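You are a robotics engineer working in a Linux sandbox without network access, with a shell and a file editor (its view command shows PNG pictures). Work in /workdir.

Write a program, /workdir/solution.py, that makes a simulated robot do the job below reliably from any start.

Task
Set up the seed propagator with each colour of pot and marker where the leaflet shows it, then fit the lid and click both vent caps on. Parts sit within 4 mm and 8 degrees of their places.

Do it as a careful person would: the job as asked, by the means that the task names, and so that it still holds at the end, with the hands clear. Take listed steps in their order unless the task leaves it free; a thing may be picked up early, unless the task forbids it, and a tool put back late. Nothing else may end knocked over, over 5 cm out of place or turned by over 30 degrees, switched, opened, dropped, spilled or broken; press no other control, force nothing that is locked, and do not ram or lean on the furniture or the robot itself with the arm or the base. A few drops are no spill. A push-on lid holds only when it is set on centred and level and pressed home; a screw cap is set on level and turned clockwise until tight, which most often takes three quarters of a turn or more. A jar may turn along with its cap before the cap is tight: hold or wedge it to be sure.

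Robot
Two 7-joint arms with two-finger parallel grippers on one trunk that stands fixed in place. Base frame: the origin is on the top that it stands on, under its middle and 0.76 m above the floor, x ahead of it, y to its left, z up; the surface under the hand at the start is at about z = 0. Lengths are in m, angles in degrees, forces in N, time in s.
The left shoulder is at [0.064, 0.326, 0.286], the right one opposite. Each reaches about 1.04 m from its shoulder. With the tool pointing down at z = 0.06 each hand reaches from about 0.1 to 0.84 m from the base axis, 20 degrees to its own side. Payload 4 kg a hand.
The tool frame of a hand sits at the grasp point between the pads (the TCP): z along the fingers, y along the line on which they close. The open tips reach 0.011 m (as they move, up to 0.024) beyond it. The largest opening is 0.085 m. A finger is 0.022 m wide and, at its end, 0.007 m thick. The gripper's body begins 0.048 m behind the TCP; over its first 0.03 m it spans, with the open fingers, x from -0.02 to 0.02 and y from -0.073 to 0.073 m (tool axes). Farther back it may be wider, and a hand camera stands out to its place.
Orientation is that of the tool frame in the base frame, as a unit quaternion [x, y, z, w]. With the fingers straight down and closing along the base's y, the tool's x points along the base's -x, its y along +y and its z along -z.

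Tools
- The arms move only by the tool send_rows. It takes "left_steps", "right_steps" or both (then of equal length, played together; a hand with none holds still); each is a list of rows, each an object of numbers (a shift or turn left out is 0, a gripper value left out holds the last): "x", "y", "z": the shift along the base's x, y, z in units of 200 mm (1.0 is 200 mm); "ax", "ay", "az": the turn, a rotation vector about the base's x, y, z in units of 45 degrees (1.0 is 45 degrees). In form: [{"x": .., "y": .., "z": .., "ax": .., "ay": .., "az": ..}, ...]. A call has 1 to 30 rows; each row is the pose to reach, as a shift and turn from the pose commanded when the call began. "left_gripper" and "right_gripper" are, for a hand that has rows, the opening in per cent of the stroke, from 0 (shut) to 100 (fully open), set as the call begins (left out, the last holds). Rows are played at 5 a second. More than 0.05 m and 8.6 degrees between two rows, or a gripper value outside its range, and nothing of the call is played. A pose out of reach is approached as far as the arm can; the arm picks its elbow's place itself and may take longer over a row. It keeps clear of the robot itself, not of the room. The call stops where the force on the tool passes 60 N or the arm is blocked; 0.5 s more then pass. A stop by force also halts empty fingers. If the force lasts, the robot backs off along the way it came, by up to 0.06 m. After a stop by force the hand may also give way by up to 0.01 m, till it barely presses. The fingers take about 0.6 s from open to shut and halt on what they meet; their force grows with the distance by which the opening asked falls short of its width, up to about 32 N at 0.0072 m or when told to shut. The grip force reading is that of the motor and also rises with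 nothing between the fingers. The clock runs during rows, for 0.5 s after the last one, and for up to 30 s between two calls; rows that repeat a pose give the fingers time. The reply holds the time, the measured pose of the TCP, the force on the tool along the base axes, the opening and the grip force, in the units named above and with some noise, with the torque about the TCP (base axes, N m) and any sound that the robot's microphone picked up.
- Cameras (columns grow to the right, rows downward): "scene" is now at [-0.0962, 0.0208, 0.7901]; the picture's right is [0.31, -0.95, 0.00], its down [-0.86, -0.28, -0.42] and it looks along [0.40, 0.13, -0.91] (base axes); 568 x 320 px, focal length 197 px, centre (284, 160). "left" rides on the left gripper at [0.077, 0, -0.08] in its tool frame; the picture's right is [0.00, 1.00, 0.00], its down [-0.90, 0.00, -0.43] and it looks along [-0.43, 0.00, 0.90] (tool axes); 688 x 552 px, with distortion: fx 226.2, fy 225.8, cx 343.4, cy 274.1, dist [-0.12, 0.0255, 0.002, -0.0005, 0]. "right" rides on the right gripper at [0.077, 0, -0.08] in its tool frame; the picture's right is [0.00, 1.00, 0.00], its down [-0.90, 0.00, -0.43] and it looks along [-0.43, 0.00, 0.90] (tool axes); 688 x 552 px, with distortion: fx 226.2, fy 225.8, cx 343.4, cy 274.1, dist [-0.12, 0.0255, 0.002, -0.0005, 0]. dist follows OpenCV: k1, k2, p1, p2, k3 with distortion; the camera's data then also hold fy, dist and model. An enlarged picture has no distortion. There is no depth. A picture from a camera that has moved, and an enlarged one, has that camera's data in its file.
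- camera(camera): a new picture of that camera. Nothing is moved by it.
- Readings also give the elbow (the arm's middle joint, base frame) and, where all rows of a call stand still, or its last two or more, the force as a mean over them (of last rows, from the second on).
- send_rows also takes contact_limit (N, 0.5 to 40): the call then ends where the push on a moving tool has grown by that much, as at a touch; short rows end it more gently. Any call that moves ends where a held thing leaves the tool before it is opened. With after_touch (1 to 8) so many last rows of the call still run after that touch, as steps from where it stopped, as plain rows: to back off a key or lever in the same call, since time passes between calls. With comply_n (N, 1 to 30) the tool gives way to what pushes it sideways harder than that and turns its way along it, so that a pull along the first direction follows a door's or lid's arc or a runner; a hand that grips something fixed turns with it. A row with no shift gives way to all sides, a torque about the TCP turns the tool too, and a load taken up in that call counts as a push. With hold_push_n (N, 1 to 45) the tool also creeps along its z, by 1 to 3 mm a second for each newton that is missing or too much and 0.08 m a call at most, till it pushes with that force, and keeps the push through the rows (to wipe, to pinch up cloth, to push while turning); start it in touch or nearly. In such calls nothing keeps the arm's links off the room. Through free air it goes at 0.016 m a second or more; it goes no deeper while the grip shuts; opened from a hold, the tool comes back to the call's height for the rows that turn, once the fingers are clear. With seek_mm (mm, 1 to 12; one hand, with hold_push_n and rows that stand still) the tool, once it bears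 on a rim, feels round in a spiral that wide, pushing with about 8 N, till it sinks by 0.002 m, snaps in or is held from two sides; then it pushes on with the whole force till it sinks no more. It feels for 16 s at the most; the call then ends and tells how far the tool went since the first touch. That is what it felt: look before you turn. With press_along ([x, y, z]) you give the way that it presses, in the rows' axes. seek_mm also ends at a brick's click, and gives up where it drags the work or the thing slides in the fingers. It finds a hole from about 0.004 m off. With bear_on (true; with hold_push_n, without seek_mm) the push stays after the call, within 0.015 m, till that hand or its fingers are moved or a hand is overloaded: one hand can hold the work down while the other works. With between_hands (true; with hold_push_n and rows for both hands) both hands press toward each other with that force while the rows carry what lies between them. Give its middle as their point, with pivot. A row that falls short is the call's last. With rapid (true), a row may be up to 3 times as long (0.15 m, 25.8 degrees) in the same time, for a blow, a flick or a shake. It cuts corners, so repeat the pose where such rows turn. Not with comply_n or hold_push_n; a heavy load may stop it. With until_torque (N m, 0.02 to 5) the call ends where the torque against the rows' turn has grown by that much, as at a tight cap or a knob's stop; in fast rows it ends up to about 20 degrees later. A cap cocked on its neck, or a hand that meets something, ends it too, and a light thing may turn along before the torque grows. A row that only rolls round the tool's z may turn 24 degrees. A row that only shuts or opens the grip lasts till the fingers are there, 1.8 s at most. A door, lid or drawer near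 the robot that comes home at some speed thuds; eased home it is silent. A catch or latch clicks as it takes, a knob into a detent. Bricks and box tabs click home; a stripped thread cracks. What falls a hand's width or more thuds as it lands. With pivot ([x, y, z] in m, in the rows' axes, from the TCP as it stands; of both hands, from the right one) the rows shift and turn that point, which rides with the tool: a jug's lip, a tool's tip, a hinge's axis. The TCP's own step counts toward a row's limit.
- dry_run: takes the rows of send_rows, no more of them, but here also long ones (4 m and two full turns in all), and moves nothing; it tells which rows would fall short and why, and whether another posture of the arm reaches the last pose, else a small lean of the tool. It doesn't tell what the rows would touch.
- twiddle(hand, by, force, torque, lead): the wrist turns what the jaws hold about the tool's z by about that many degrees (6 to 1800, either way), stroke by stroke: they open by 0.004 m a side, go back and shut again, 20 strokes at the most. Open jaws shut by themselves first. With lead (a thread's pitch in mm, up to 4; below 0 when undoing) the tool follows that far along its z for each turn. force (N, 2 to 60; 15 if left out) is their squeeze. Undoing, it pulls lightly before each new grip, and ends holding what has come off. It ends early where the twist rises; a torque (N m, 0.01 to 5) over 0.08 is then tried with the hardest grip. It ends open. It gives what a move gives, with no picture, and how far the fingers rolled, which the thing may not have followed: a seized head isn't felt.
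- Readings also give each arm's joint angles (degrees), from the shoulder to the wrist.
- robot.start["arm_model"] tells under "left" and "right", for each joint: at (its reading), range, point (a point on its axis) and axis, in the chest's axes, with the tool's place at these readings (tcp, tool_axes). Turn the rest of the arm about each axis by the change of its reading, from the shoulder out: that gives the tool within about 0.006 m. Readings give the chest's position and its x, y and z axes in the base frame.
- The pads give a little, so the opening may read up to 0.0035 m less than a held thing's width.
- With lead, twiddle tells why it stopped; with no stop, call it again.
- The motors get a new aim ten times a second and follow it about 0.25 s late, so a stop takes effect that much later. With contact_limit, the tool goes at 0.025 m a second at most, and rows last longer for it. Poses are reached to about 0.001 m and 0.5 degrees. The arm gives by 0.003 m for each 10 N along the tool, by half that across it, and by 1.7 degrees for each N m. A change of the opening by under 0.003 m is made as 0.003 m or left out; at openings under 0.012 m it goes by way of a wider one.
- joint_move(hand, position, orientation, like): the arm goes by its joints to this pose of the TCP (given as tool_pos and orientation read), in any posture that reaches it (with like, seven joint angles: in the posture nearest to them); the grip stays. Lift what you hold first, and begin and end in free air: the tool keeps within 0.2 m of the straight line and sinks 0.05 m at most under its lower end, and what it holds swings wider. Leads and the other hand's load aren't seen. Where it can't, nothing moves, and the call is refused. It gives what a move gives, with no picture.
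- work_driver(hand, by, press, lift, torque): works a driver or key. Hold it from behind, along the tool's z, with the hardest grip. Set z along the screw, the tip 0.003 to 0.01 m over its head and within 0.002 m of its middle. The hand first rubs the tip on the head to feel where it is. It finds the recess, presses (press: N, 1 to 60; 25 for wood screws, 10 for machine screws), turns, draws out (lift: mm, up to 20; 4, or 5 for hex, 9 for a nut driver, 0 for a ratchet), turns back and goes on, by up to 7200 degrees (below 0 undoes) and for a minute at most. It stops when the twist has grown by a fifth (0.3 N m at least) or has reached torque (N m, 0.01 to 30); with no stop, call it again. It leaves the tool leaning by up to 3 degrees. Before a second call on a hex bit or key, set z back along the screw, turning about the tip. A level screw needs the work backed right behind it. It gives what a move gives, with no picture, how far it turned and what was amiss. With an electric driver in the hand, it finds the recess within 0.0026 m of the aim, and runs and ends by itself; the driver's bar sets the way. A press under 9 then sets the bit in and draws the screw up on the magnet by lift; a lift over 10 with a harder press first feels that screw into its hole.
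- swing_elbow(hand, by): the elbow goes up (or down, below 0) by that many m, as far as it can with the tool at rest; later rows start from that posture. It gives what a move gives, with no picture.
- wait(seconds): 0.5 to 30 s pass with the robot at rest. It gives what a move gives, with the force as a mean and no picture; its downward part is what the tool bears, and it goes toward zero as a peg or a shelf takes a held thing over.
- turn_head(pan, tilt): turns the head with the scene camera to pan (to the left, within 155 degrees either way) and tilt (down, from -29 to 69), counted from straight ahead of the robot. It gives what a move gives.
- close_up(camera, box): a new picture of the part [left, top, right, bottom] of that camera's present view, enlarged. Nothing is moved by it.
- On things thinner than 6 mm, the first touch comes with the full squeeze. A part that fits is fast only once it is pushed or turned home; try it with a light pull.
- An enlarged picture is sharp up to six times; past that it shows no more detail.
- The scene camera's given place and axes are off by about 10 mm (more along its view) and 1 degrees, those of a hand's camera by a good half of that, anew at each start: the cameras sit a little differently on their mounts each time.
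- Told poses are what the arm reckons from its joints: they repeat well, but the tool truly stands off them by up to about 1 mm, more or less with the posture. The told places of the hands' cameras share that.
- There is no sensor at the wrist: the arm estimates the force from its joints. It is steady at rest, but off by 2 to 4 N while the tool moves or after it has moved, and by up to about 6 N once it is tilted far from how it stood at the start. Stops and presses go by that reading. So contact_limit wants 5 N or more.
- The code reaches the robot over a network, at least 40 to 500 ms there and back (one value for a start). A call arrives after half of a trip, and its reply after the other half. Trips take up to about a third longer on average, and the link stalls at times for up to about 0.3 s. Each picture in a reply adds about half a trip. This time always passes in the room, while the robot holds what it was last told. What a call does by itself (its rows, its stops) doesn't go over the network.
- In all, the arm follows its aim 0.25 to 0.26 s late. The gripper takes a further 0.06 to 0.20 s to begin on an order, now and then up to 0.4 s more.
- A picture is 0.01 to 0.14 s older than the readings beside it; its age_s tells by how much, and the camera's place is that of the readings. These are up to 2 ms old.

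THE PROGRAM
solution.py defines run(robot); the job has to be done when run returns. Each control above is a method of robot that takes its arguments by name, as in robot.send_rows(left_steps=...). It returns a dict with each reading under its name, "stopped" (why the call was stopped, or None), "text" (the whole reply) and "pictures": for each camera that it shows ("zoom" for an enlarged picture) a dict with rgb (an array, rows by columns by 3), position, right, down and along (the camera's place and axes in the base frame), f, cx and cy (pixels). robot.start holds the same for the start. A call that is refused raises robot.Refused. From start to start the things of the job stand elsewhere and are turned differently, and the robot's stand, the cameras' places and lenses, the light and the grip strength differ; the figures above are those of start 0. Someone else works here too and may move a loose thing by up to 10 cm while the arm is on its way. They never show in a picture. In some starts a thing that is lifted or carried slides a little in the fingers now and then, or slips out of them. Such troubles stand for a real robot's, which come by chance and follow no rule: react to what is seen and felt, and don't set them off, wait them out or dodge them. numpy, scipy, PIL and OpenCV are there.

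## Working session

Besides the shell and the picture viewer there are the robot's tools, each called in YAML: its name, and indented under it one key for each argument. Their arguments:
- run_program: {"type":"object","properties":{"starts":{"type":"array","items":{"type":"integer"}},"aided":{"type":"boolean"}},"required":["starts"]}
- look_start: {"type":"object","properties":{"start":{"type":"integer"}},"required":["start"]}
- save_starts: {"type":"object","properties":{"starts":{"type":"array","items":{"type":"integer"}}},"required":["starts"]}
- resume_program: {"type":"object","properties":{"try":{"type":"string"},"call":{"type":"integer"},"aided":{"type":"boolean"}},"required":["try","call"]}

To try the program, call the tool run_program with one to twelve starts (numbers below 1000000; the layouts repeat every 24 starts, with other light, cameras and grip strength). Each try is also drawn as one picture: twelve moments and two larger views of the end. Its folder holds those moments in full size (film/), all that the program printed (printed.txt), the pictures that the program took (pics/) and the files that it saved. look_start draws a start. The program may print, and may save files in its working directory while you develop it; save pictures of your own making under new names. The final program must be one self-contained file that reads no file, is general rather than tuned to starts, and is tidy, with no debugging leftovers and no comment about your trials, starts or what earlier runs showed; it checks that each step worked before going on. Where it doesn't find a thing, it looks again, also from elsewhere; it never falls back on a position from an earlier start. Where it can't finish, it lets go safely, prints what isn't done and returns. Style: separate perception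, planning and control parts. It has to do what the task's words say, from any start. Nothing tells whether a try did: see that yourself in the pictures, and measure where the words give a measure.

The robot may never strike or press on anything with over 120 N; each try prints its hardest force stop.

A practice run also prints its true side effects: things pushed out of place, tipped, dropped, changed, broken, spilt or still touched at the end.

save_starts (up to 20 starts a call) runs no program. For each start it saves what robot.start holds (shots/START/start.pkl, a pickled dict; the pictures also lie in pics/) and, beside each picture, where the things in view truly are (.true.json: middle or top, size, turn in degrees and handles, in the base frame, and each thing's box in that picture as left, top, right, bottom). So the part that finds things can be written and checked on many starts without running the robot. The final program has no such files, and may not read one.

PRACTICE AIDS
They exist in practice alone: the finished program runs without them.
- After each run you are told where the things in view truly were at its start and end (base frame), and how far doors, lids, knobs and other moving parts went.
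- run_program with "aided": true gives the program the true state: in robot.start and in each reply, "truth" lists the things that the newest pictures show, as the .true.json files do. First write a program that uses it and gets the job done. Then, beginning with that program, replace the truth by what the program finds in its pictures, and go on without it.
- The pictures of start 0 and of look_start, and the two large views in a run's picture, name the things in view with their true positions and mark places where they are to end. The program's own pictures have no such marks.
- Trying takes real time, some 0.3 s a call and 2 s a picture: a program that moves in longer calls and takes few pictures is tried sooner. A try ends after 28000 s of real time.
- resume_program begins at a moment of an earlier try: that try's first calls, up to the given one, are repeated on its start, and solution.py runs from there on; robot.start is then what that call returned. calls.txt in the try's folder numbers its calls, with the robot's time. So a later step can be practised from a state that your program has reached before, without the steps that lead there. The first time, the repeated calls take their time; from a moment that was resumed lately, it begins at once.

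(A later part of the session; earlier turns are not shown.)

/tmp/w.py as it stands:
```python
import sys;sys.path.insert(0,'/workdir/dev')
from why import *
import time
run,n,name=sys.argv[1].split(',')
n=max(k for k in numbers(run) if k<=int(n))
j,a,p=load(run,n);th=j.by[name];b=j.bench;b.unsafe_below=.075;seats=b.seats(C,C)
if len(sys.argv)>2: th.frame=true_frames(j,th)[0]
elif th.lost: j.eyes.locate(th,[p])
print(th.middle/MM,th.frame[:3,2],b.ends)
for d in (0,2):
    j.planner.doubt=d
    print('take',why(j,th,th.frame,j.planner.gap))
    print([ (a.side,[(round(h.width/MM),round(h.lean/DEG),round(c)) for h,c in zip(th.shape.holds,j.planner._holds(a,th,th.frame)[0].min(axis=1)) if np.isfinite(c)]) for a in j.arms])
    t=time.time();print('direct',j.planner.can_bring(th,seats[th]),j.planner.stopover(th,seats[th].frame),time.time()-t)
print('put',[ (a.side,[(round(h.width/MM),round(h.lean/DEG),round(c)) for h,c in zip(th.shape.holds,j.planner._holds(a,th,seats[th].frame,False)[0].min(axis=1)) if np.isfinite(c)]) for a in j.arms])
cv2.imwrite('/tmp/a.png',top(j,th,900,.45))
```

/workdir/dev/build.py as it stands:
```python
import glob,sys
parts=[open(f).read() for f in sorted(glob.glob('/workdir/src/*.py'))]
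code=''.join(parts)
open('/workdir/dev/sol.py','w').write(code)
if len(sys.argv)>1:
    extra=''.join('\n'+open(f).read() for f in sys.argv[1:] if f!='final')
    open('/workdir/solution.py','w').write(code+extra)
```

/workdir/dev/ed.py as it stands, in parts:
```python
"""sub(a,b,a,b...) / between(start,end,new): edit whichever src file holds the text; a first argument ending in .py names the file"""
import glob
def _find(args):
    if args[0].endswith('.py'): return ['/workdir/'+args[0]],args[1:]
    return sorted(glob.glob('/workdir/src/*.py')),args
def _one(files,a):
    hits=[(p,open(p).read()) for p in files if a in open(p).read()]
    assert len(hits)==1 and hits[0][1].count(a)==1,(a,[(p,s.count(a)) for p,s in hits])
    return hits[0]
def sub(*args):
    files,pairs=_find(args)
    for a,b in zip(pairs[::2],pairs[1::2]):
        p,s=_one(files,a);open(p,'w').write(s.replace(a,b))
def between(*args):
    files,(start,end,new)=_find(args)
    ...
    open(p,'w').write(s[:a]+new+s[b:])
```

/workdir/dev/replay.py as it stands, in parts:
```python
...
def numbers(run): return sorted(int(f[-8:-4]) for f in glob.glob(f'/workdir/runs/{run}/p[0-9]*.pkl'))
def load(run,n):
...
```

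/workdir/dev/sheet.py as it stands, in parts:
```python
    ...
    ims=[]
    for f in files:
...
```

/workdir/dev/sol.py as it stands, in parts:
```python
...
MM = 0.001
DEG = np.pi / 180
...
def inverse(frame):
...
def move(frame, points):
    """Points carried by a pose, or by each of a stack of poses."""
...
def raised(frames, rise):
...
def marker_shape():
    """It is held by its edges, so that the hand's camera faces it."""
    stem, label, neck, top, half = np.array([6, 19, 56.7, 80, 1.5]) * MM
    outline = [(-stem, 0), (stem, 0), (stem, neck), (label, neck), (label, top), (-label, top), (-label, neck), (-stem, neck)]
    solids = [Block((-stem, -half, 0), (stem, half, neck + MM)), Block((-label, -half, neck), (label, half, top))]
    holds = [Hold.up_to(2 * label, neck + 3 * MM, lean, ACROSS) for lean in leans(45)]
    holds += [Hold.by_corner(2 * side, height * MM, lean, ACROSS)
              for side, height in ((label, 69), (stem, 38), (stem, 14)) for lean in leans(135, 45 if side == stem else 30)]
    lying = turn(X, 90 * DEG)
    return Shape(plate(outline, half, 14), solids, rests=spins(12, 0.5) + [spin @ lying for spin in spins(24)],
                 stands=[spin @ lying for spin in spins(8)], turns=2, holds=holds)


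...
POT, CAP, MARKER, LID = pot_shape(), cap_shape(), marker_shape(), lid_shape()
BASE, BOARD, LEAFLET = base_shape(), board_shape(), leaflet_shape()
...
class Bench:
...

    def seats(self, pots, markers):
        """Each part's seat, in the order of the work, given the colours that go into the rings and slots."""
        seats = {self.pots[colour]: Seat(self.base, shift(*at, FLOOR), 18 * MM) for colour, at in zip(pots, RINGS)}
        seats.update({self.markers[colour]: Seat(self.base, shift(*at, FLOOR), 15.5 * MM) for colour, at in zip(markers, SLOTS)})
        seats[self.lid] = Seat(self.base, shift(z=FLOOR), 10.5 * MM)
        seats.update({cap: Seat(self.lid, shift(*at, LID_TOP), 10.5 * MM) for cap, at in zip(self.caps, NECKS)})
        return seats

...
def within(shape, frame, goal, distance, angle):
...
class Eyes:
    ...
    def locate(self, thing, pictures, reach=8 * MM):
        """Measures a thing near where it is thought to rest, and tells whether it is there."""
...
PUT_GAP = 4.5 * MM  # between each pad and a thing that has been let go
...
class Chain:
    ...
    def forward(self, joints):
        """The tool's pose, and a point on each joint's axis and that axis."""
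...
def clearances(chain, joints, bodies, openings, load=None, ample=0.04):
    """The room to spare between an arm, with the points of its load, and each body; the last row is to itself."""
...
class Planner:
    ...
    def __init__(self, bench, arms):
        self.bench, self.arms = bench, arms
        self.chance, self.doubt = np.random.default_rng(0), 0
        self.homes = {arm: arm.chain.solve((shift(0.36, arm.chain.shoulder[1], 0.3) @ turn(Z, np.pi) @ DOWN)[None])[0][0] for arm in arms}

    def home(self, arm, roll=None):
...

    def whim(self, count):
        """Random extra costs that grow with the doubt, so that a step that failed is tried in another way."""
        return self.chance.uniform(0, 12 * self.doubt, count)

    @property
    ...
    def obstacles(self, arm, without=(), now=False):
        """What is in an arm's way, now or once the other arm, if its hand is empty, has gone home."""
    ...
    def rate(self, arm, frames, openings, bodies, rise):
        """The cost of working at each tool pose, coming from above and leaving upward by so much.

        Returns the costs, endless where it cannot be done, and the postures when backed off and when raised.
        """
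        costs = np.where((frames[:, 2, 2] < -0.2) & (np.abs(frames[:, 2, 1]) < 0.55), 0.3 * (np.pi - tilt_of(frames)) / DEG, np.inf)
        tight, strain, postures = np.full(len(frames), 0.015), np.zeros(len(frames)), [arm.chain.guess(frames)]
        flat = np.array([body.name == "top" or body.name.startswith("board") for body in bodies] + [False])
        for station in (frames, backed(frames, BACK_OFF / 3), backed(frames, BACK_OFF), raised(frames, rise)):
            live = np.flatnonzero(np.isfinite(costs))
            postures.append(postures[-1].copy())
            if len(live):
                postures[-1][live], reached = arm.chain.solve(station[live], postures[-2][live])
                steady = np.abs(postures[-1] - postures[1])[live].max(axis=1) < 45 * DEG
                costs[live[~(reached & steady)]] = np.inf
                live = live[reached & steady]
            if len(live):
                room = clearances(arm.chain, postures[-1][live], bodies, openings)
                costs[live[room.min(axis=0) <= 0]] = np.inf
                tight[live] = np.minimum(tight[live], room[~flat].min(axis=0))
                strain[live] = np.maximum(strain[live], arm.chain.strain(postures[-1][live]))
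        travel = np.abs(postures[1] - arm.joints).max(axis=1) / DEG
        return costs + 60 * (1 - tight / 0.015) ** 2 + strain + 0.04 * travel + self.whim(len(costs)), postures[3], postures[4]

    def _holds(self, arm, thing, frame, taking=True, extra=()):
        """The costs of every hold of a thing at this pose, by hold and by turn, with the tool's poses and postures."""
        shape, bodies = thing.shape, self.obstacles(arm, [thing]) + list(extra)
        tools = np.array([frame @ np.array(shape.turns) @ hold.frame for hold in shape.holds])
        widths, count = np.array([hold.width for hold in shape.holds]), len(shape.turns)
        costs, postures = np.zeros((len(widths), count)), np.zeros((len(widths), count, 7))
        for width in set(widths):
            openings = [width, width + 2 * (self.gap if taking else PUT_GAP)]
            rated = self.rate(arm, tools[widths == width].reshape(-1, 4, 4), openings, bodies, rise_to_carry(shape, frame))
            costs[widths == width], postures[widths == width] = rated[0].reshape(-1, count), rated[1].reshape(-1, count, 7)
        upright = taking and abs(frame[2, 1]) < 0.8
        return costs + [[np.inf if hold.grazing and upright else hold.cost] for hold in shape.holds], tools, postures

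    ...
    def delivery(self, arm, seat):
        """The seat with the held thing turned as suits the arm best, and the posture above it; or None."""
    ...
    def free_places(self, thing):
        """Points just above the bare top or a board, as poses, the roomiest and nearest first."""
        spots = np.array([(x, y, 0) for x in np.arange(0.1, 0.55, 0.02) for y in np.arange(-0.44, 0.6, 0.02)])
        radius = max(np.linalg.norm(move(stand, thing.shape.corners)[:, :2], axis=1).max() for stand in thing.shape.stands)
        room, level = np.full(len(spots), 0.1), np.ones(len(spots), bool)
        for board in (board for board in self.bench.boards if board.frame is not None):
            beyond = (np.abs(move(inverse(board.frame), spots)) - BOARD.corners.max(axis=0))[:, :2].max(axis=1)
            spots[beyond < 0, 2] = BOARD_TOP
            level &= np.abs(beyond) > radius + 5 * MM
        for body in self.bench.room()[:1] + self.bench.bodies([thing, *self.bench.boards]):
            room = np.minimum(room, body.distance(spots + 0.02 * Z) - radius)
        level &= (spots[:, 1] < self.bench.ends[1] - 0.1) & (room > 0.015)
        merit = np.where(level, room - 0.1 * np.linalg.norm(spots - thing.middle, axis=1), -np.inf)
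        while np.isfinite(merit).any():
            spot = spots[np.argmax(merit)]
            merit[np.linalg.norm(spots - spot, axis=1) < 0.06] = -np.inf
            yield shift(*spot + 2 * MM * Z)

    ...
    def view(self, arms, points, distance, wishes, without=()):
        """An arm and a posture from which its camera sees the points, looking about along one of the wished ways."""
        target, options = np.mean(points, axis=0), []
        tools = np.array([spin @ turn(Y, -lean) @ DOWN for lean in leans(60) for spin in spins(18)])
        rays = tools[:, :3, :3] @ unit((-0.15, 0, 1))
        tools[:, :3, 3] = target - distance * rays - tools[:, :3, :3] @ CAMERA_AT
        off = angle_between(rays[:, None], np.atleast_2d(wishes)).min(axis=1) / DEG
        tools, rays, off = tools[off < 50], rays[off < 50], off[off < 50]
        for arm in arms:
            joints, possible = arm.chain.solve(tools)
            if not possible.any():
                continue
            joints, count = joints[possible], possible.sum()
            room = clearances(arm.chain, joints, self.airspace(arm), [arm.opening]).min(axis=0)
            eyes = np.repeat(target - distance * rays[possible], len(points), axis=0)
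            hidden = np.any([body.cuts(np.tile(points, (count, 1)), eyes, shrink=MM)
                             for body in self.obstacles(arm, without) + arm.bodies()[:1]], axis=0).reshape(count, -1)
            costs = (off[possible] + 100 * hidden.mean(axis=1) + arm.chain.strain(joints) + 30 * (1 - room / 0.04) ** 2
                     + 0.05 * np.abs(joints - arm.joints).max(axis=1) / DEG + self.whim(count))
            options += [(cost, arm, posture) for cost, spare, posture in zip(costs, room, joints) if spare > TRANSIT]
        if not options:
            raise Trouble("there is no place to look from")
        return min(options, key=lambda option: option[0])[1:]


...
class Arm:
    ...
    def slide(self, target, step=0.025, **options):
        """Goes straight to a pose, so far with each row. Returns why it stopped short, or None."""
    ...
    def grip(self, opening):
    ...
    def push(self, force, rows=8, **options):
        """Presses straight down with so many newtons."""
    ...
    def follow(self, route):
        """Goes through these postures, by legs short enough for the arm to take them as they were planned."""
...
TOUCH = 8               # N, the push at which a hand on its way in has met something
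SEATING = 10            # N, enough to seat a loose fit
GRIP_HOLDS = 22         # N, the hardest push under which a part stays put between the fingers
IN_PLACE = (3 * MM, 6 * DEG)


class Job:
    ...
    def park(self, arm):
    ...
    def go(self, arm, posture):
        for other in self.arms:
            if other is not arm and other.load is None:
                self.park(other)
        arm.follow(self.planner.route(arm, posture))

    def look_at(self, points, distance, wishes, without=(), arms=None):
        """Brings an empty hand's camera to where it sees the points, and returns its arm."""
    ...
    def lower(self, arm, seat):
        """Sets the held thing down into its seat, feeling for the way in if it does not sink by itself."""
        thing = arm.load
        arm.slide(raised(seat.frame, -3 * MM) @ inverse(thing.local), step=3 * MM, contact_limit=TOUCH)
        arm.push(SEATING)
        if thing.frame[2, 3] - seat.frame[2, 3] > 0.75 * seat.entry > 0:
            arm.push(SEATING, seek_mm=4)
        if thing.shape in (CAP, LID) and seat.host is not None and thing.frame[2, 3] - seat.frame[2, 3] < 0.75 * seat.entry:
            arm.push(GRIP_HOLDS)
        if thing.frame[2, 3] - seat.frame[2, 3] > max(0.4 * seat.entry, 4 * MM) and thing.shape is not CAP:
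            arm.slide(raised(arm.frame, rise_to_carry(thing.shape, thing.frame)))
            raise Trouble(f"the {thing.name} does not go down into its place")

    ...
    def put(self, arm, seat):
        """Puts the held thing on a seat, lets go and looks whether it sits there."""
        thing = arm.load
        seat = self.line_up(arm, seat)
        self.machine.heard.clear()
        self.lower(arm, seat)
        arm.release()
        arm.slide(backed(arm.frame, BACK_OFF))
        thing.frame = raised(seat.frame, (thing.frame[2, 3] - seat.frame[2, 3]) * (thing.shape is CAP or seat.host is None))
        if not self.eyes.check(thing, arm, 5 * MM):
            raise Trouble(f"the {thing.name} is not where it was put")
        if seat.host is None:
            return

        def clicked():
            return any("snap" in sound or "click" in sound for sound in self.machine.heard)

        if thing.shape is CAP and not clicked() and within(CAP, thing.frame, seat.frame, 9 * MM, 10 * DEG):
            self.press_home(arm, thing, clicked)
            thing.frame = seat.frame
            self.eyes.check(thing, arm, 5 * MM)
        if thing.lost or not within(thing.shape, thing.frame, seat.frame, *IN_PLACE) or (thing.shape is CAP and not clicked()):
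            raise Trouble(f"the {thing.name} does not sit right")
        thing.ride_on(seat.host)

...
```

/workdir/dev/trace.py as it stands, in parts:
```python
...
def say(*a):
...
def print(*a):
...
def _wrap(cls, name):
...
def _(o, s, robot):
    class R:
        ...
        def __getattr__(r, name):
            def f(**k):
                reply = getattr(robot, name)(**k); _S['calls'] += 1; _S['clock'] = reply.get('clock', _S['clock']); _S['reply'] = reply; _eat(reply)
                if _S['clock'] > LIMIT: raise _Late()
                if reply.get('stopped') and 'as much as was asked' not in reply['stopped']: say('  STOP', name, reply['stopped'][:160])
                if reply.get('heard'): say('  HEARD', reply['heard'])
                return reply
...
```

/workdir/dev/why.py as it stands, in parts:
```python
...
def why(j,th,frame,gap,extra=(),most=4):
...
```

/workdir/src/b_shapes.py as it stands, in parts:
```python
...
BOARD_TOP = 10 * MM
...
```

View /tmp/a.png

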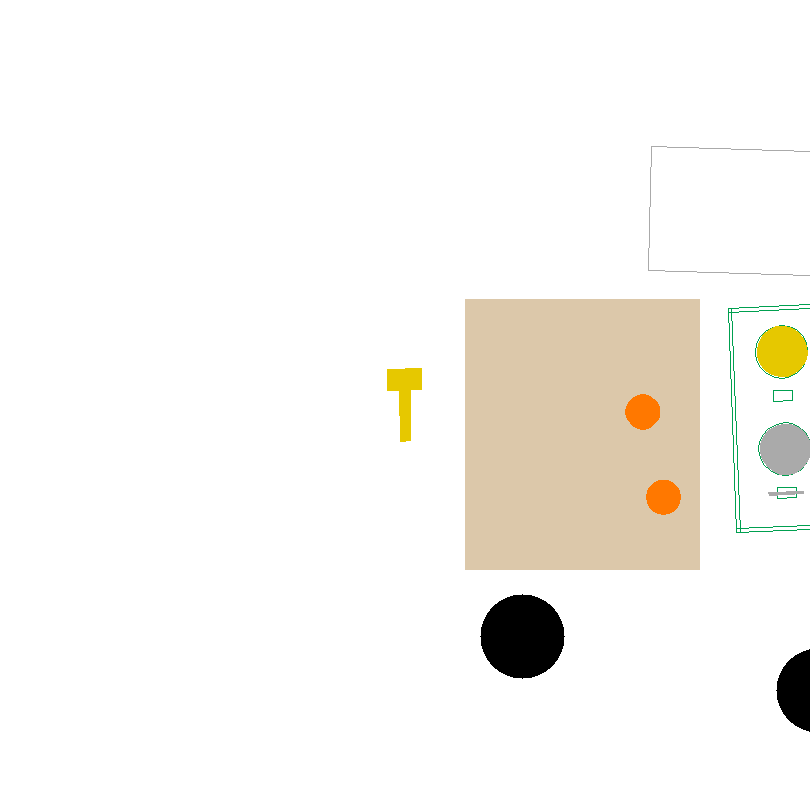

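```bash
cd /workdir; for s in 73 77 84; do echo == $s; awk '/Putting off the yellow/{f=1} f' runs/013_start$s/log.txt | awk '/take yellow marker/{g=1} /take (lid|vent|blue|white|red)/{g=0} g' | grep -v "locate base True" | sed 's/ [0-9]*r\]/]/' | cut -c1-170 | head -42; done
```

```text
== 73
[348 728s] take yellow marker to None [240.  240.   13.5]
[352 738s]   locate yellow marker True q0.87 t0.86 n143 err [ 1.3  0.8 -0.4] tilt 90.0/90 yaw 83.9/84.0
[355 744s]   locate yellow marker True q0.87 t0.87 n141 err [ 1.7  0.9 -0.8] tilt 90.0/90 yaw 83.9/84.0
[358 751s]   seize right lean 90 tool tilt 0 open 37.9 N 33.4
[362 760s]   held q0.88 t0.87 n130 fits 1 change [ 1.5 -1.7 -0.6 -0.6  0.3  0.2] err [ 1.1 -0.4 -1.9] tilt 89.4/90 yaw 0.1/0.0
[365 766s]   held q0.86 t0.83 n130 fits 3 change [ 0.3 -0.7 -0.4 -1.1 -0.1  0.6] err [ 1.7  0.3 -1.5] tilt 88.9/91 yaw 0.2/0.0
[366 769s]   near [ 0.5  3.8  0.7 -0.  -0.2  0.1]
[368 773s]   push 10  [ 0.6 -2.5 -1.7  0.5 -0.3  0.1] [-2.4, 0.5, 8.8]
[371 777s]   locate yellow marker True q0.87 t0.83 n143 err [ 1.4  0.1 -0.4] tilt 90.0/90 yaw -0.5/0.0
[371 777s] PLACED yellow marker 2.9 mm 0.5 deg
[371 777s] take yellow marker to base [ 207.8 -150.5   17. ]
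[378 792s]   locate yellow marker True q0.87 t0.86 n123 err [ 1.9 -0.5 -1.3] tilt 90.0/90 yaw -0.5/0.0
[381 799s]   locate yellow marker True q0.87 t0.82 n123 err [ 1.7 -0.4 -1.6] tilt 90.0/90 yaw -0.5/0.0
[384 805s]   seize right lean 45 tool tilt 45 open 37.9 N 34.2
[390 820s]   held q0.92 t0.79 n106 fits 1 change [-2.6  1.4 -1.  -0.8  0.6  0.4] err [ 0.9  0.9 -0.8] tilt 1.1/1 yaw -95.2/-95.0
[394 826s]   held q0.98 t0.56 n81 fits 1 change [ 0.7 -1.9  0.2 -1.7 -0.1 -0.1] err [0.6 0.9 0.1] tilt 1.7/1 yaw -95.6/-96.0
[398 832s]   held q0.96 t0.77 n106 fits 1 change [-0.2  1.8  0.1  1.7 -0.1  0.1] err [ 1.2  0.3 -0.1] tilt 1.8/3 yaw -95.6/-96.0
[402 838s]   held q1.00 t0.57 n80 fits 1 change [ 0.1 -0.9  0.2 -1.   0.1 -0.1] err [1.2 1.  0.1] tilt 0.9/1 yaw -95.4/-96.0
[403 841s]   near [-0.5  0.4 19.4  0.2 -0.1  0.1]
[405 846s]   push 10  [ 0.5 -0.8 -0.7 -0.2 -0.2 -0.2] [2.3, -0.1, 9.2]
[408 850s]   locate yellow marker True q0.74 t0.25 n110 err [4.8 0.5 2.9] tilt 0.0/3 yaw -95.8/-96.0
[408 850s] ** Trying again: the yellow marker does not sit right.
[408 850s] take yellow marker to base [ 209.8 -149.6   16.4]
[414 868s]   locate yellow marker True q0.79 t0.74 n120 err [-2.   0.4  0.6] tilt 0.0/3 yaw -95.8/-96.0
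[414 868s] ** Trying again: the yellow marker is not where it was.
[414 868s] take yellow marker to base [ 209.8 -149.6   16.4]
[418 874s]   locate yellow marker True q0.74 t0.72 n120 err [-1.9  0.6  0.4] tilt 0.0/3 yaw -95.8/-96.0
[421 880s]   locate yellow marker True q0.86 t0.74 n105 err [-2.   0.9 -0.6] tilt 0.0/3 yaw -95.7/-96.0
[422 883s]   seize left lean 0 tool tilt 3 open 37.9 N 33.7
[427 898s]   held q0.77 t0.23 n116 fits 13 change [-0.2  6.7  1.8  7.3 -0.1  0.2] err [-1.8  0.1  1.8] tilt 7.1/1 yaw 84.7/85.0
[431 902s]   held q0.74 t0.14 n114 fits 13 change [ 0.  -3.1 -9.9 -1.3 -0.1  0. ] err [ 0.2 -0.  -8.7] tilt 1.4/7 yaw 84.3/84.0
[435 907s]   held q0.72 t0.18 n127 fits 13 change [-0.   0.1  0.7  0.1  0.1 -0.1] err [-0.6 -0.9 -8.8] tilt 0.2/6 yaw 84.2/84.0
[439 914s]   held q0.81 t0.46 n111 fits 13 change [-0.3 -0.9  1.6  0.3 -0.3  0.3] err [ 0.4 -0.5 -6.7] tilt 0.9/5 yaw 85.0/85.0
[444 930s]   held q0.73 t0.47 n122 fits 13 change [ 0.7  0.4 -0.6  0.1 -0.3  0.2] err [-2.6  0.5 -7.3] tilt 0.2/6 yaw -95.1/-96.0
[448 936s]   held FAILED 0.8225806451612904 err [-2.8  0.2 -7.8] tilt 0.1/6 yaw -95.4/-96.0
[448 936s] ** Trying again: the yellow marker cannot be made out in the hand.
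[452 951s]   held FAILED 0.693798449612403 err [ 0.4 -0.4 -7. ] tilt 0.2/6 yaw 84.3/84.0
[452 951s] ** Trying again: the yellow marker cannot be made out in the hand.
[455 954s]   held FAILED 0.6744186046511628 err [ 0.5 -0.5 -6.8] tilt 0.2/6 yaw 84.3/84.0
[455 954s] ** Trying again: the yellow marker cannot be made out in the hand.
[455 954s] ** Putting off the yellow marker.
[461 979s]   TRUTH moved yellow marker [0.222, 0.2, 0.05] -> [0.254, 0.198, 0.012] 90
== 77
[404 755s] take yellow marker to None [280.  620.    3.5]
[409 765s]   locate yellow marker True q0.84 t0.83 n141 err [-0.5  0.6 -0.8] tilt 90.0/90 yaw 92.0/92.0
[412 770s]   locate yellow marker True q0.87 t0.86 n147 err [-0.3  0.4 -0.7] tilt 90.0/90 yaw 92.0/92.0
[415 776s]   seize left lean 90 tool tilt 0 open 38.1 N 24.0
[420 787s]   held q0.87 t0.86 n119 fits 1 change [ 0.3 -3.6  0.7 -2.3  0.3  0.2] err [-0.3  0.4 -1.9] tilt 87.8/90 yaw 0.2/0.0
[423 792s]   held q0.88 t0.79 n126 fits 1 change [-0.1  2.1 -0.5  1.8  0.1 -0.1] err [ 0.5  0.2 -1.7] tilt 91.9/92 yaw -0.0/0.0
[427 798s]   held q0.89 t0.88 n124 fits 1 change [ 0.3 -1.4  0.6 -1.  -0.3  0.2] err [ 0.2  0.  -2.1] tilt 89.0/90 yaw -0.3/0.0
[430 804s]   held q0.87 t0.76 n126 fits 1 change [ 0.2  1.7 -0.8  1.1  0.2 -0.2] err [ 0.1  0.1 -1.3] tilt 90.7/91 yaw 0.4/0.0
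[431 805s]   near [ 0.6  4.2 -0.5 -0.3 -0.4 -0.2]
[433 809s]   push 10  [ 0.3 -3.   0.   0.2  0.1  0.2] [-1.7, -1.9, 11.1]
[436 812s]   locate yellow marker True q0.83 t0.81 n141 err [ 0.3 -0.  -1.2] tilt 90.0/90 yaw 0.1/0.0
[436 812s] PLACED yellow marker 2.8 mm 0.1 deg
[436 812s] take yellow marker to base [292.4 153.3  16.3]
[443 834s]   locate yellow marker True q0.85 t0.81 n123 err [ 2.1 -0.6 -1.4] tilt 90.0/90 yaw 0.3/0.0
[446 840s]   locate yellow marker True q0.86 t0.84 n142 err [ 1.7 -1.  -1.5] tilt 90.0/90 yaw 0.3/0.0
[449 845s]   seize right lean 30 tool tilt 60 open 38.1 N 23.3
[451 848s] ** Trying again: no clear way for the right arm.
[452 854s] ** Trying again: joint_move was refused: it found no way there; nothing moved.
[453 857s] ** Trying again: joint_move was refused: it found no way there; nothing moved.
[459 874s]   held q0.89 t0.73 n124 fits 1 change [ 0.3  0.5 -0.9  1.2  0.3  0. ] err [-0.1  0.4 -0.3] tilt 1.2/0 yaw 91.9/92.0
[463 879s]   held q0.93 t0.41 n112 fits 1 change [ 0.1 -1.5  0.1 -1.4  0.1 -0.5] err [ 0.9  0.7 -0.5] tilt 1.7/1 yaw 91.8/92.0
[464 881s]   near [ 0.2  0.4 18.8  0.2  0.1  0.1]
[466 886s]   push 10  [ 0.6 -1.  -0.2 -0.1  0.2  0.1] [-2.0, -1.9, 9.1]
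[469 889s]   locate yellow marker True q0.92 t0.68 n120 err [-0.8  0.1  1.1] tilt 0.0/1 yaw 93.4/92.0
[469 889s] PLACED yellow marker 1.7 mm 1.1 deg
[473 894s]   locate yellow pot True q0.95 t0.89 n166 err [0.6 0.6 0.3] tilt 0.0/0
[474 894s]   locate blue pot True q0.91 t0.83 n152 err [0.8 0.7 0.5] tilt 0.0/0
[475 894s]   locate white pot True q0.98 t0.91 n199 err [0.2 0.  0.7] tilt 0.0/0
[476 894s]   locate red pot True q0.98 t0.81 n187 err [ 0.2 -0.3  0.5] tilt 0.0/0
[477 894s]   locate yellow marker True q0.91 t0.75 n121 err [-0.5 -1.   1. ] tilt 0.0/1 yaw -87.2/92.0
[478 894s]   locate blue marker True q0.77 t0.45 n120 err [ 1.7  0.3 -0.5] tilt 0.0/2 yaw -87.8/92.0
[479 894s]   locate white marker True q0.98 t0.87 n110 err [-0.3 -1.   1.5] tilt 0.0/0 yaw -87.5/92.0
[480 894s]   locate red marker True q0.35 t0.24 n112 err [ 0.3 -0.3  0.2] tilt 0.0/2 yaw -87.6/-88.0
[480 894s] INSPECT True [(1.1, 0.0), (0.8, 0.0), (0.6, 0.0), (0.6, 0.0), (0.7, 0.4), (1.7, 3.1), (0.9, 0.1), (1.6, 2.8)]
== 84
[331 513s] take yellow marker to None [211.7 268.3  13.5]
[339 533s]   locate yellow marker True q0.86 t0.86 n142 err [-2.2 -0.6  0.3] tilt 90.0/90 yaw 89.2/89.0
[342 538s]   locate yellow marker True q0.84 t0.81 n98 err [-1.6 -0.9 -0.6] tilt 90.0/90 yaw 89.2/89.0
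[345 542s]   seize right lean 90 tool tilt 0 open 11.9 N 39.4
[349 548s]   held q0.72 t0.24 n73 fits 13 change [-1.1  4.4  4.2 15.   0.5  0.5] err [-0.8 -1.9 -6. ] tilt 104.9/90 yaw 45.4/45.0
[349 548s] ** Trying again: the yellow marker cannot be put there as it is held.
[352 558s]   held q0.78 t0.41 n63 fits 13 change [ 1.9 -1.1  0.9 -2.1 -0.1 -0. ] err [ 1.6  3.3 -4.8] tilt 87.9/75 yaw 134.8/134.0
[355 563s]   held q0.83 t0.51 n48 fits 13 change [-0.2  0.2 -2.2  6.1  0.2  0.2] err [-0.3  2.  -9.3] tilt 96.2/77 yaw 134.9/134.0
[359 568s]   held FAILED 0.6936936936936935 err [ 0.6  2.  -8.6] tilt 89.7/71 yaw 135.0/134.0
[359 568s] ** Trying again: the yellow marker cannot be made out in the hand.
[365 582s]   held FAILED 0.7198275862068965 err [-1.3 -2.  -9.2] tilt 89.9/71 yaw 0.2/-1.0
[365 582s] ** Trying again: the yellow marker cannot be made out in the hand.
[369 588s]   held FAILED 0.6931407942238266 err [-1.1 -2.2 -8.9] tilt 89.9/71 yaw 0.2/-1.0
[369 588s] ** Trying again: the yellow marker cannot be made out in the hand.
[372 592s]   held FAILED 0.6859205776173285 err [-1.  -2.2 -8.4] tilt 89.9/71 yaw 0.2/-1.0
[372 592s] ** Trying again: the yellow marker cannot be made out in the hand.
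[375 595s]   held FAILED 0.7039711191335739 err [-1.  -2.2 -8.4] tilt 89.9/71 yaw 0.2/-1.0
[375 595s] ** Trying again: the yellow marker cannot be made out in the hand.
[375 595s] ** Putting off the yellow marker.
[379 604s]   TRUTH moved yellow marker [0.201, 0.242, 0.024] -> [0.201, 0.241, 0.012] 90
[380 605s] scan [199.8 239.7   0. ] [ 0.4  0.  -0.9] ['yellow marker']
[390 623s]   spot yellow marker err [-0.3  0.1 -0.5] tilt 90.0/90 yaw -0.6/0.0 zooms 1
[390 623s] take yellow marker to base [277.1 -51.2  16.6]
[401 648s]   locate yellow marker True q0.87 t0.80 n142 err [-2.  -0.3 -0.6] tilt 90.0/90 yaw -0.3/0.0
[404 653s]   locate yellow marker True q0.89 t0.88 n142 err [-2.4 -0.6 -0.8] tilt 90.0/90 yaw -0.3/0.0
[407 658s]   seize right lean 30 tool tilt 61 open 38.0 N 39.6
[414 674s]   held q0.90 t0.68 n125 fits 1 change [ 1.   3.2 -2.4  1.1 -1.3 -0. ] err [-2.3 -0.6 -0.4] tilt 1.6/1 yaw 91.0/91.0
[418 678s]   held q1.00 t0.55 n106 fits 1 change [0.1 0.7 0.1 0.1 0.1 0.1] err [-2.6 -0.8 -0.4] tilt 0.2/1 yaw 91.9/92.0
[419 679s]   near [-0.2 -0.4 19.7 -0.   0.3 -0.1]
[421 684s]   push 10  [ 0.3 -1.2 -0.4 -0.5  0.1  0.5] [-2.9, -0.6, 8.9]
[424 687s]   locate yellow marker True q0.91 t0.71 n120 err [-2.2 -0.4  1. ] tilt 0.0/1 yaw 92.2/92.0
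[424 687s] PLACED yellow marker 1.3 mm 0.3 deg
[428 692s]   locate yellow pot True q0.99 t0.96 n193 err [-1.7  0.5  0.1] tilt 0.0/0
[429 692s]   locate blue pot True q0.99 t0.92 n188 err [-1.2 -0.3 -0.2] tilt 0.0/0
[430 692s]   locate white pot True q0.99 t0.98 n184 err [-1.8 -0.8  0.3] tilt 0.0/0
[431 692s]   locate red pot True q0.98 t0.89 n184 err [-1.6 -1.3  0.1] tilt 0.0/0
[432 692s]   locate yellow marker True q0.99 t0.75 n121 err [-1.8 -0.1  0. ] tilt 0.0/1 yaw -87.9/92.0
[433 692s]   locate blue marker True q0.90 t0.67 n121 err [-1.7 -0.3  0. ] tilt 0.0/0 yaw -88.0/-89.0
[434 692s]   locate white marker True q0.99 t0.93 n81 err [-2.5 -0.9  0.1] tilt 0.0/0 yaw -88.4/-89.0
[435 692s]   locate red marker True q0.97 t0.79 n81 err [-1.4 -1.4 -0.8] tilt 0.0/0 yaw -87.8/-88.0
[435 692s] INSPECT True [(0.4, 0.0), (1.0, 0.0), (0.5, 0.0), (0.5, 0.0), (1.0, 0.2), (0.5, 0.1), (0.5, 0.3), (1.5, 0.3)]
```

```bash
cd /workdir; sed -n '95,99p' runs/013_start75/calls.txt | cut -c1-400; sed -n '450,456p' runs/013_start77/calls.txt | cut -c1-400; grep -n "^\[\(9[0-9]\|10[0-9]\|11[0-9]\) " runs/013_start75/log.txt | cut -c1-160; grep -n "^\[\(5[45][0-9]\) " runs/013_start77/log.txt | cut -c1-160;  grep -n "^\[\(4[67][0-9]\|52[0-9]\) " runs/013_start80/log.txt | cut -c1-160
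```

```text
95 177.7 s joint_move
96 180.1 s joint_move
97 182.7 s joint_move
98 185.0 s joint_move
99 187.1 s joint_move
450 846.8 s send_rows
451 847.8 s joint_move
452 854.1 s joint_move
453 856.9 s joint_move
454 861.1 s joint_move
455 864.3 s joint_move
456 866.7 s joint_move
32:[91 167s 193r]   locate yellow pot True q0.99 t0.91 n194 err [-0.1  0.2  0.5] tilt 0.0/0
33:[91 167s 193r] PLACED yellow pot 0.6 mm 0.0 deg
34:[91 167s 193r] take blue pot to base [363.7 -47.2  16.6]
35:[97 183s 205r] ** Trying again: joint_move was refused: it found no way there; nothing moved.
36:[97 183s 206r] take blue pot to base [363.7 -47.2  16.6]
37:[98 185s 208r] ** Trying again: joint_move was refused: it found no way there; nothing moved.
38:[98 185s 208r] take blue pot to base [363.7 -47.2  16.6]
39:[102 190s 213r]   locate blue pot True q0.94 t0.86 n190 err [ 0.8 -1.3 -0.4] tilt 0.0/0
40:[105 196s 217r]   locate blue pot True q0.97 t0.79 n207 err [ 0.4 -1.2 -0.2] tilt 0.0/0
41:[106 197s 219r]   seize right lean -15 tool tilt 15 open 54.3 N 30.2
42:[108 200s 227r] ** Trying again: no clear way for the right arm.
43:[109 206s 237r] ** Trying again: no clear way for the right arm.
44:[110 212s 248r] ** Trying again: no clear way for the right arm.
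45:[117 233s 276r]   held q0.97 t0.83 n187 fits 1 change [ 0.4 -0.4  0.2  0.   0.1 -0. ] err [ 0.5 -1.9  0.3] tilt 0.1/0
46:[118 233s 277r]   locate base True q0.97 t0.95 n626 err [ 0.3 -2.1 -0.4] tilt 0.0/0 yaw -93.2/-93.0
232:[542 1006s 1221r]   locate vent cap 2 True q0.99 t0.76 n257 err [0.5 0.1 0.5] tilt 0.0/0
233:[543 1008s 1223r]   seize right lean 0 tool tilt 0 open 36.7 N 23.8
234:[548 1015s 1234r]   held q0.97 t0.80 n231 fits 1 change [ 1.4  0.1 -0.3  0.1 -0.2  0.1] err [ 0.3  0.6 -0.1] tilt 0.3/0
235:[549 1015s 1235r]   locate lid True q0.74 t0.64 n259 err [ 1.1  0.4 -0.7] tilt 0.0/0 yaw 92.3/-88.0
236:[552 1019s 1241r]   held q0.97 t0.80 n230 fits 1 change [-0.1 -0.2  0.8 -0.   0.2 -0. ] err [0.5 0.5 0.6] tilt 0.6/1
237:[553 1020s 1242r]   near [ 0.2  0.4 14.2  0.  -0.2  0. ]
238:[554 1022s 1245r]   TRUTH moved lid [0.268, 0.109, 0.08] -> [0.269, 0.109, 0.084] 1
239:[554 1022s 1245r]   HEARD snap
240:[555 1025s 1250r]   TRUTH moved lid [0.269, 0.109, 0.084] -> [0.269, 0.109, 0.08] 0
241:[555 1025s 1250r]   push 10  [ 0.8  0.4  0.2  0.2 -0.3 -0.1] [-1.5, -2.1, 9.4]
242:[556 1027s 1257r]   push 22  [ 0.8  0.6 -0.2  0.3 -0.4 -0.1] [-3.2, -5.5, 21.3]
243:[559 1030s 1262r]   locate vent cap 2 True q0.98 t0.95 n224 err [0.7 0.1 0.3] tilt 0.0/0
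244:[559 1030s 1262r] PLACED vent cap 2 0.9 mm 0.0 deg
195:[462 824s 961r]   locate yellow marker True q0.86 t0.85 n142 err [-0.7  0.4 -0.9] tilt 90.0/90 yaw 94.3/95.0
196:[465 829s 965r]   locate yellow marker True q0.97 t0.97 n142 err [-1.   0.1 -0.7] tilt 90.0/90 yaw 94.3/95.0
197:[468 834s 968r]   seize left lean -75 tool tilt 15 open 37.9 N 39.7
198:[472 841s 977r]   STOP joint_move stopped (left hand): the held thing left the tool; the commanded pose is now the measured one
199:[472 841s 977r] ** Trying again: the yellow marker is not between the fingers.
200:[472 841s 977r] scan [386.3 445.1   0. ] [ 0.4  0.  -0.9] ['yellow marker']
201:[477 846s 983r]   spot yellow marker err [-0.9 -0.1 -2. ] tilt 90.0/90 yaw 29.0/29.0 zooms 1
202:[477 846s 985r] take yellow marker to None [440.  480.    3.5]
216:[520 931s 1078r]   held q0.97 t0.82 n96 fits 1 change [ 0.6  2.8 -0.2  1.2  0.5 -0. ] err [-1.5 -0.1  0. ] tilt 1.6/1 yaw 95.7/96.0
217:[521 931s 1079r]   locate base True q0.97 t0.96 n208 err [ 0.1  0.6 -0.1] tilt 0.0/0 yaw -84.3/-84.0
218:[524 935s 1085r]   held q0.94 t0.62 n68 fits 1 change [-0.7 -0.3 -0.2 -0.8  0.2 -0. ] err [-1.7 -0.5 -0.3] tilt 0.6/1 yaw 95.4/95.0
219:[525 937s 1087r]   near [-0.3 -0.1 19.4 -0.3  0.   0.2]
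220:[527 940s 1093r]   push 10  [-0.8 -0.8 15.7 -0.9 -0.1  0.4] [-2.6, 3.4, 10.5]
221:[528 946s 1102r]   STOP send_rows stopped in row 8 (left hand): it sank and bears again, or is held from two sides; the commanded pose is now the measured o
222:[528 946s 1102r]   push 10 {'seek_mm': 4} [-1.   3.4 -0.5  1.5  0.2  0.2] [-2.0, 2.0, -2.2]
```

```bash
cd /workdir; cat > /tmp/e.py <<'E'
import sys;sys.path.insert(0,'/workdir/dev')
from ed import *
sub('((label, 69), (stem, 38), (stem, 14))','((label, 73), (stem, 38), (stem, 14))')
# support clamp
sub('''    def seats(self, pots, markers):''','''    def beyond_boards(self, points):
        """How far each point lies outside the nearest board, seen from above; negative over a board."""
        return np.min([(np.abs(move(inverse(board.frame), points)) - BOARD.corners.max(axis=0))[:, :2].max(axis=1)
                       for board in self.boards if board.frame is not None] + [np.ones(len(points))], axis=0)

    def unsunk(self, shape, frame):
        """The pose raised by as much as it has a thing sunk into the top or a board."""
        corners = move(frame, shape.corners)
        depths = BOARD_TOP * (self.beyond_boards(corners) < -4 * MM) - corners[:, 2]
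        return raised(frame, np.clip(depths.max(), 0, 5 * MM))

    def seats(self, pots, markers):''',
'''        shape, bodies = thing.shape, self.obstacles(arm, [thing]) + list(extra)
''','''        shape, bodies = thing.shape, self.obstacles(arm, [thing]) + list(extra)
        frame = self.bench.unsunk(shape, frame)
''',
'''        room, level = np.full(len(spots), 0.1), np.ones(len(spots), bool)
        for board in (board for board in self.bench.boards if board.frame is not None):
            beyond = (np.abs(move(inverse(board.frame), spots)) - BOARD.corners.max(axis=0))[:, :2].max(axis=1)
            spots[beyond < 0, 2] = BOARD_TOP
            level &= np.abs(beyond) > radius + 5 * MM
''','''        room, beyond = np.full(len(spots), 0.1), self.bench.beyond_boards(spots)
        spots[beyond < 0, 2] = BOARD_TOP
''',
'''        level &= (spots[:, 1] < self.bench.ends[1] - 0.1) & (room > 0.015)
        merit = np.where(level, room''','''        free = (np.abs(beyond) > radius + 5 * MM) & (spots[:, 1] < self.bench.ends[1] - 0.1) & (room > 0.015)
        merit = np.where(free, room''')
# shunning and crossing
sub('''        self.chance, self.doubt = np.random.default_rng(0), 0
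''','''        self.chance, self.doubt = np.random.default_rng(0), 0
        self.shunned = {arm: [] for arm in arms}    # postures that the arm could not get to
''',
'''    def whim(self, count):
        """Random extra costs that grow with the doubt, so that a step that failed is tried in another way."""
        return self.chance.uniform(0, 12 * self.doubt, count)
''','''    def reluctance(self, arm, joints):
        """Costs for postures that are far from the present one, across the other arm's place or like a shunned one.

        A random part grows with the doubt, so that a step that failed is tried in another way.
        """
        across = -np.sign(arm.chain.shoulder[1]) * arm.chain.forward(joints)[0][:, 1, 3]
        costs = 0.04 * np.abs(joints - arm.joints).max(axis=1) / DEG + 150 * np.maximum(across - 0.2, 0)
        for posture in self.shunned[arm]:
            costs += 80 * (np.abs(joints - posture).max(axis=1) < 20 * DEG)
        return costs + self.chance.uniform(0, 12 * self.doubt, len(joints))
''',
'''        travel = np.abs(postures[1] - arm.joints).max(axis=1) / DEG
        return costs + 60 * (1 - tight / 0.015) ** 2 + strain + 0.04 * travel + self.whim(len(costs)), postures[3], postures[4]''',
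'''        costs += 60 * (1 - tight / 0.015) ** 2 + strain + self.reluctance(arm, postures[3])
        return costs, postures[3], postures[4]''',
'''+ 0.05 * np.abs(joints - arm.joints).max(axis=1) / DEG + self.whim(count))''','''+ self.reluctance(arm, joints))''',
'''        arm.follow(self.planner.route(arm, posture))

    def look_at''','''        load = arm.load
        try:
            arm.follow(self.planner.route(arm, posture))
        except Trouble:
            if arm.load is load:
                self.planner.shunned[arm].append(posture)
            raise

    def look_at''')
# lowering and the check after it
sub('''        arm.slide(raised(seat.frame, -3 * MM) @ inverse(thing.local), step=3 * MM, contact_limit=TOUCH)
        arm.push(SEATING)
''','''        if thing.shape is not CAP:
            arm.slide(raised(seat.frame, -3 * MM) @ inverse(thing.local), step=3 * MM, contact_limit=TOUCH)
        arm.push(SEATING, rows=12 if thing.shape is CAP else 8)
''',
'''        if thing.lost or not within(thing.shape, thing.frame, seat.frame, *IN_PLACE) or (thing.shape is CAP and not clicked()):''',
'''        if thing.lost or not within(thing.shape, thing.frame, seat.frame, *NEAR_PLACE) or (thing.shape is CAP and not clicked()):''',
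'''IN_PLACE = (3 * MM, 6 * DEG)
''','''NEAR_PLACE = (6 * MM, 8 * DEG)  # as seen from the hand that has just let go
IN_PLACE = (3 * MM, 6 * DEG)    # as seen in the inspection
''')
sub('dev/trace.py','''                reply = getattr(robot, name)(**k); _S['calls'] += 1;''','''                try: reply = getattr(robot, name)(**k)
                except robot.Refused:
                    _S['calls'] += 1; job = _S['job']
                    if name == 'joint_move':
                        a = [a for a in job.arms if a.side == k['hand']][0]; bs = job.planner.obstacles(a, now=True); r = clearances(a.chain, np.linspace(a.joints, np.radians(k['like']), 12), bs, [a.opening], ample=.1)
                        say('  REFUSED', a.side, np.degrees(a.joints), np.array(k['like']), np.array(k['position']) / MM, [(n, round(x[-1] / MM), round(x.min() / MM)) for n, x in zip([b.name for b in bs] + ['self'], r) if x.min() < .06 and ('arm' in n or 'hand' in n or n in ('self', 'mast'))])
                    raise
                _S['calls'] += 1;''')
E
python3 /tmp/e.py; cat > dev/x3.py <<'E'


# ---- dev: fault injection, lets parts fall on their way to test the recovery
LIMIT = 2600
_D = dict(rng=None, left=None)
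@_wrap(Job, 'line_up')
def _(o, s, arm, seat):
    if _D['rng'] is None:
        _D['rng'] = np.random.default_rng(int(abs(s.machine.robot.start['left_tool_pos'][0]) * 1e4 + s.machine.robot.start['pictures']['left']['rgb'].sum()))
        r, b = _D['rng'], s.bench
        _D['left'] = {t.name for t in [*r.choice(list(b.pots.values()), 2, False), *r.choice(list(b.markers.values()), 2, False), r.choice(b.caps)]} | ({'lid'} if r.random() < .5 else set())
    thing = arm.load
    if thing.name in _D['left'] and seat.host is not None:
        plan = s.planner.delivery(arm, seat)
        if plan:
            _D['left'].discard(thing.name)
            for other in s.arms:
                if other is not arm: s.park(other)
            route = [arm.joints] + s.planner.route(arm, plan[1]); u = _D['rng'].uniform(0, len(route) - 1); i = int(u)
            arm.follow(route[1:i + 1] + [route[i] + (u - i) * (route[i + 1] - route[i])])
            say('  DROP', thing.name, thing.middle / MM, f'{u:.2f}')
            w = arm.hold.width; arm.grip(w + 10 * MM); arm.grip(w - 12 * MM)
    return o(s, arm, seat)
E
python3 dev/build.py dev/trace.py dev/x3.py; python3 /tmp/w.py "013_start76,407,yellow marker" | cut -c1-400; for k in marker pot cap; do python3 dev/t_drop.py $k 24; done
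```

```text
[317.5 459.9  -1. ] [1. 0. 0.] (np.float64(-0.6949999999999985), np.float64(0.5950000000000015))
take [(1, 'l w38 l90 0:top'), (1, 'l w38 l75 0:top'), (1, 'l w38 l-90 0:top'), (1, 'l w38 l-75 0:top')]
[('left', [(38, -90, 45), (38, -75, 39), (38, 75, 44), (38, 90, 40), (12, -90, 63), (12, -75, 39), (12, 75, 43), (12, 90, 58), (12, -90, 87), (12, -75, 39), (12, -60, 47), (12, 60, 65), (12, 75, 43), (12, 90, 82)]), ('right', [])]
direct False None 7.439316272735596
take [(1, 'l w38 l90 0:top'), (1, 'l w38 l75 0:top'), (1, 'l w38 l-90 0:top'), (1, 'l w38 l-75 0:top')]
[('left', [(38, -90, 64), (38, -75, 41), (38, 75, 67), (38, 90, 58), (12, -90, 68), (12, -75, 43), (12, 75, 47), (12, 90, 73), (12, -90, 104), (12, -75, 43), (12, -60, 59), (12, 60, 73), (12, 75, 57), (12, 90, 97)]), ('right', [])]
direct False None 7.148142337799072
put [('left', [(38, -45, 64), (38, -30, 39), (38, -15, 20), (38, 0, 7), (38, 15, 18), (38, 30, 28), (38, -30, 46), (38, 30, 47)]), ('right', [(38, -45, 53), (38, -30, 34), (38, -15, 21), (38, 0, 10), (38, 15, 22), (38, 30, 22), (38, -30, 40), (38, 30, 47)])]
[(1, 'F'), (19, 'F')]
Counter({'[90]': 18, "['FAIL']": 2, '[90, 90]': 2, '[]': 2}) time 2.0541666666666667 9.2
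[(11, 'N')]
Counter({'[0]': 13, '[]': 8, '[83]': 1, '[83, 0]': 1, "['NOHOLD']": 1}) time 1.9875 6.3
[(7, 'N'), (10, 'F'), (17, 'N'), (19, 'N')]
Counter({'[90, 90]': 17, "['NOHOLD']": 3, '[180, 90, 90]': 2, "['FAIL']": 1, '[90]': 1}) time 7.679166666666667 15.0
```

```bash
cd /workdir; cat > /tmp/w2.py <<'E'
import sys;sys.path.insert(0,'/workdir/dev')
from why import *
import collections
run,n,name=sys.argv[1].split(',')
n=max(k for k in numbers(run) if k<=int(n))
j,a,p=load(run,n);th=j.by[name];b=j.bench;b.unsafe_below=.075;seats=b.seats(C,C);j.eyes.locate(th,[p])
allh=list(MARKER.holds)
for L in (45,60):
    MARKER.holds=[h for h in allh if h.grazing and h.width>.03 and abs(abs(h.lean/DEG)-L)<1]
    print('put',L,why(j,th,seats[th].frame,PUT_GAP,most=8))
for L in (30,45):
  MARKER.holds=[h for h in allh if h.grazing and h.width>.03 and abs(abs(h.lean/DEG)-L)<1]
  for spot in list(itertools.islice(j.planner.free_places(th),6)):
    print(L,spot[:3,3]/MM,[ (why(j,th,spot@s,3*MM,most=1) or [None])[0] for s in MARKER.stands])
E
python3 /tmp/w2.py "013_start76,407,yellow marker" | sed "s/'//g; s/w38 //g"
```

```text
put 45 [(-2, l l45 0:mast), (-2, l l-45 0:mast), (-4, r l45 1:mast), (-4, r l-45 1:mast), (-113, r l45 1:drawers), (-113, r l-45 1:drawers), (-113, l l45 1:drawers), (-113, l l-45 1:drawers)]
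put 60 [(-54, r l60 0:mast), (-54, r l-60 0:mast), (-54, l l60 0:mast), (-101, l l60 1:drawers), (-101, l l-60 1:drawers), (-500, r l60 ik1), (-500, r l-60 ik1)]
30 [300. 480.   2.] [(-5, r l30 2:left hand), (-42, l l30 2:drawers), (-89, l l30 2:drawers), (-170, l l-30 2:left wall), (-263, l l30 2:left wall), (-170, l l-30 2:left wall), None, (-42, r l30 0:left arm)]
30 [240. 460.   2.] [(-2, r l30 0:board 1), (-2, r l30 0:board 1), (-63, l l-30 2:drawers), (-150, l l-30 2:left wall), (-243, l l30 2:left wall), (-161, l l-30 0:left wall), None, (-70, r l30 0:left arm)]
30 [180. 460.   2.] [(-2, r l30 0:board 1), (-2, r l30 0:board 1), (-34, l l-30 0:top), (-150, l l-30 0:left wall), (-243, l l-30 2:left wall), (-150, l l-30 2:left wall), (-500, l l30 ik1), (-84, r l30 0:mast)]
30 [220. 340.  12.] [(-6, r l30 0:vent cap 2), (-9, r l30 0:vent cap 1), (-54, l l-30 1:drawers), (-33, l l-30 2:blackboard), (-150, l l-30 0:blackboard), (-500, l l30 ik1), (-94, r l30 1:mast), (-71, r l30 1:mast)]
30 [500. 480.   2.] [(-14, r l30 2:drawers), (-120, l l30 0:back wall), None, None, (-263, l l30 2:left wall), (-170, l l30 2:left wall), None, (-10, r l30 0:holder)]
30 [120. 460.   2.] [(-53, r l30 2:left arm), (-2, r l30 0:board 1), (-34, l l-30 0:top), (-150, l l-30 0:left wall), (-243, l l-30 2:left wall), (-150, l l-30 2:left wall), (-34, l l-30 0:top), (-83, r l30 0:mast)]
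45 [300. 480.   2.] [(-9, l l-45 0:board 1), (-26, l l45 1:drawers), (-87, l l45 2:drawers), (-131, l l-45 2:left wall), (-208, l l45 2:left wall), (-149, l l-45 0:blackboard), None, (-45, r l45 0:left arm)]
45 [240. 460.   2.] [(5, r l45 0:top), (-9, l l-45 0:board 1), (-43, l l45 1:drawers), (-111, l l-45 2:left wall), (-188, l l45 2:left wall), (-151, l l-45 0:blackboard), None, (-69, r l45 0:left arm)]
45 [180. 460.   2.] [(-400, r l45 jump2), (-9, l l-45 0:board 1), (0, l l-45 0:top), (-111, l l-45 0:left wall), (-188, l l-45 2:left wall), (-143, l l-45 0:blackboard), None, (-95, r l45 0:left arm)]
45 [220. 340.  12.] [(6, r l45 0:board 1), (3, r l45 2:left hand), (-23, l l-45 1:drawers), (-8, l l-45 0:blackboard), (-104, l l-45 0:blackboard), None, (-81, r l45 2:left arm), (-42, r l45 0:mast)]
45 [500. 480.   2.] [(-40, r l45 2:drawers), (-137, l l45 2:drawers), None, (-500, l l45 ik1), (-208, l l45 2:left wall), (-131, l l45 2:left wall), None, (5, l l45 0:top)]
45 [120. 460.   2.] [(-400, r l45 jump2), (-9, l l-45 0:board 1), (0, l l-45 0:top), (-111, l l-45 0:left wall), (-188, l l-45 2:left wall), (-127, l l-45 0:blackboard), None, (-79, r l45 0:mast)]
```

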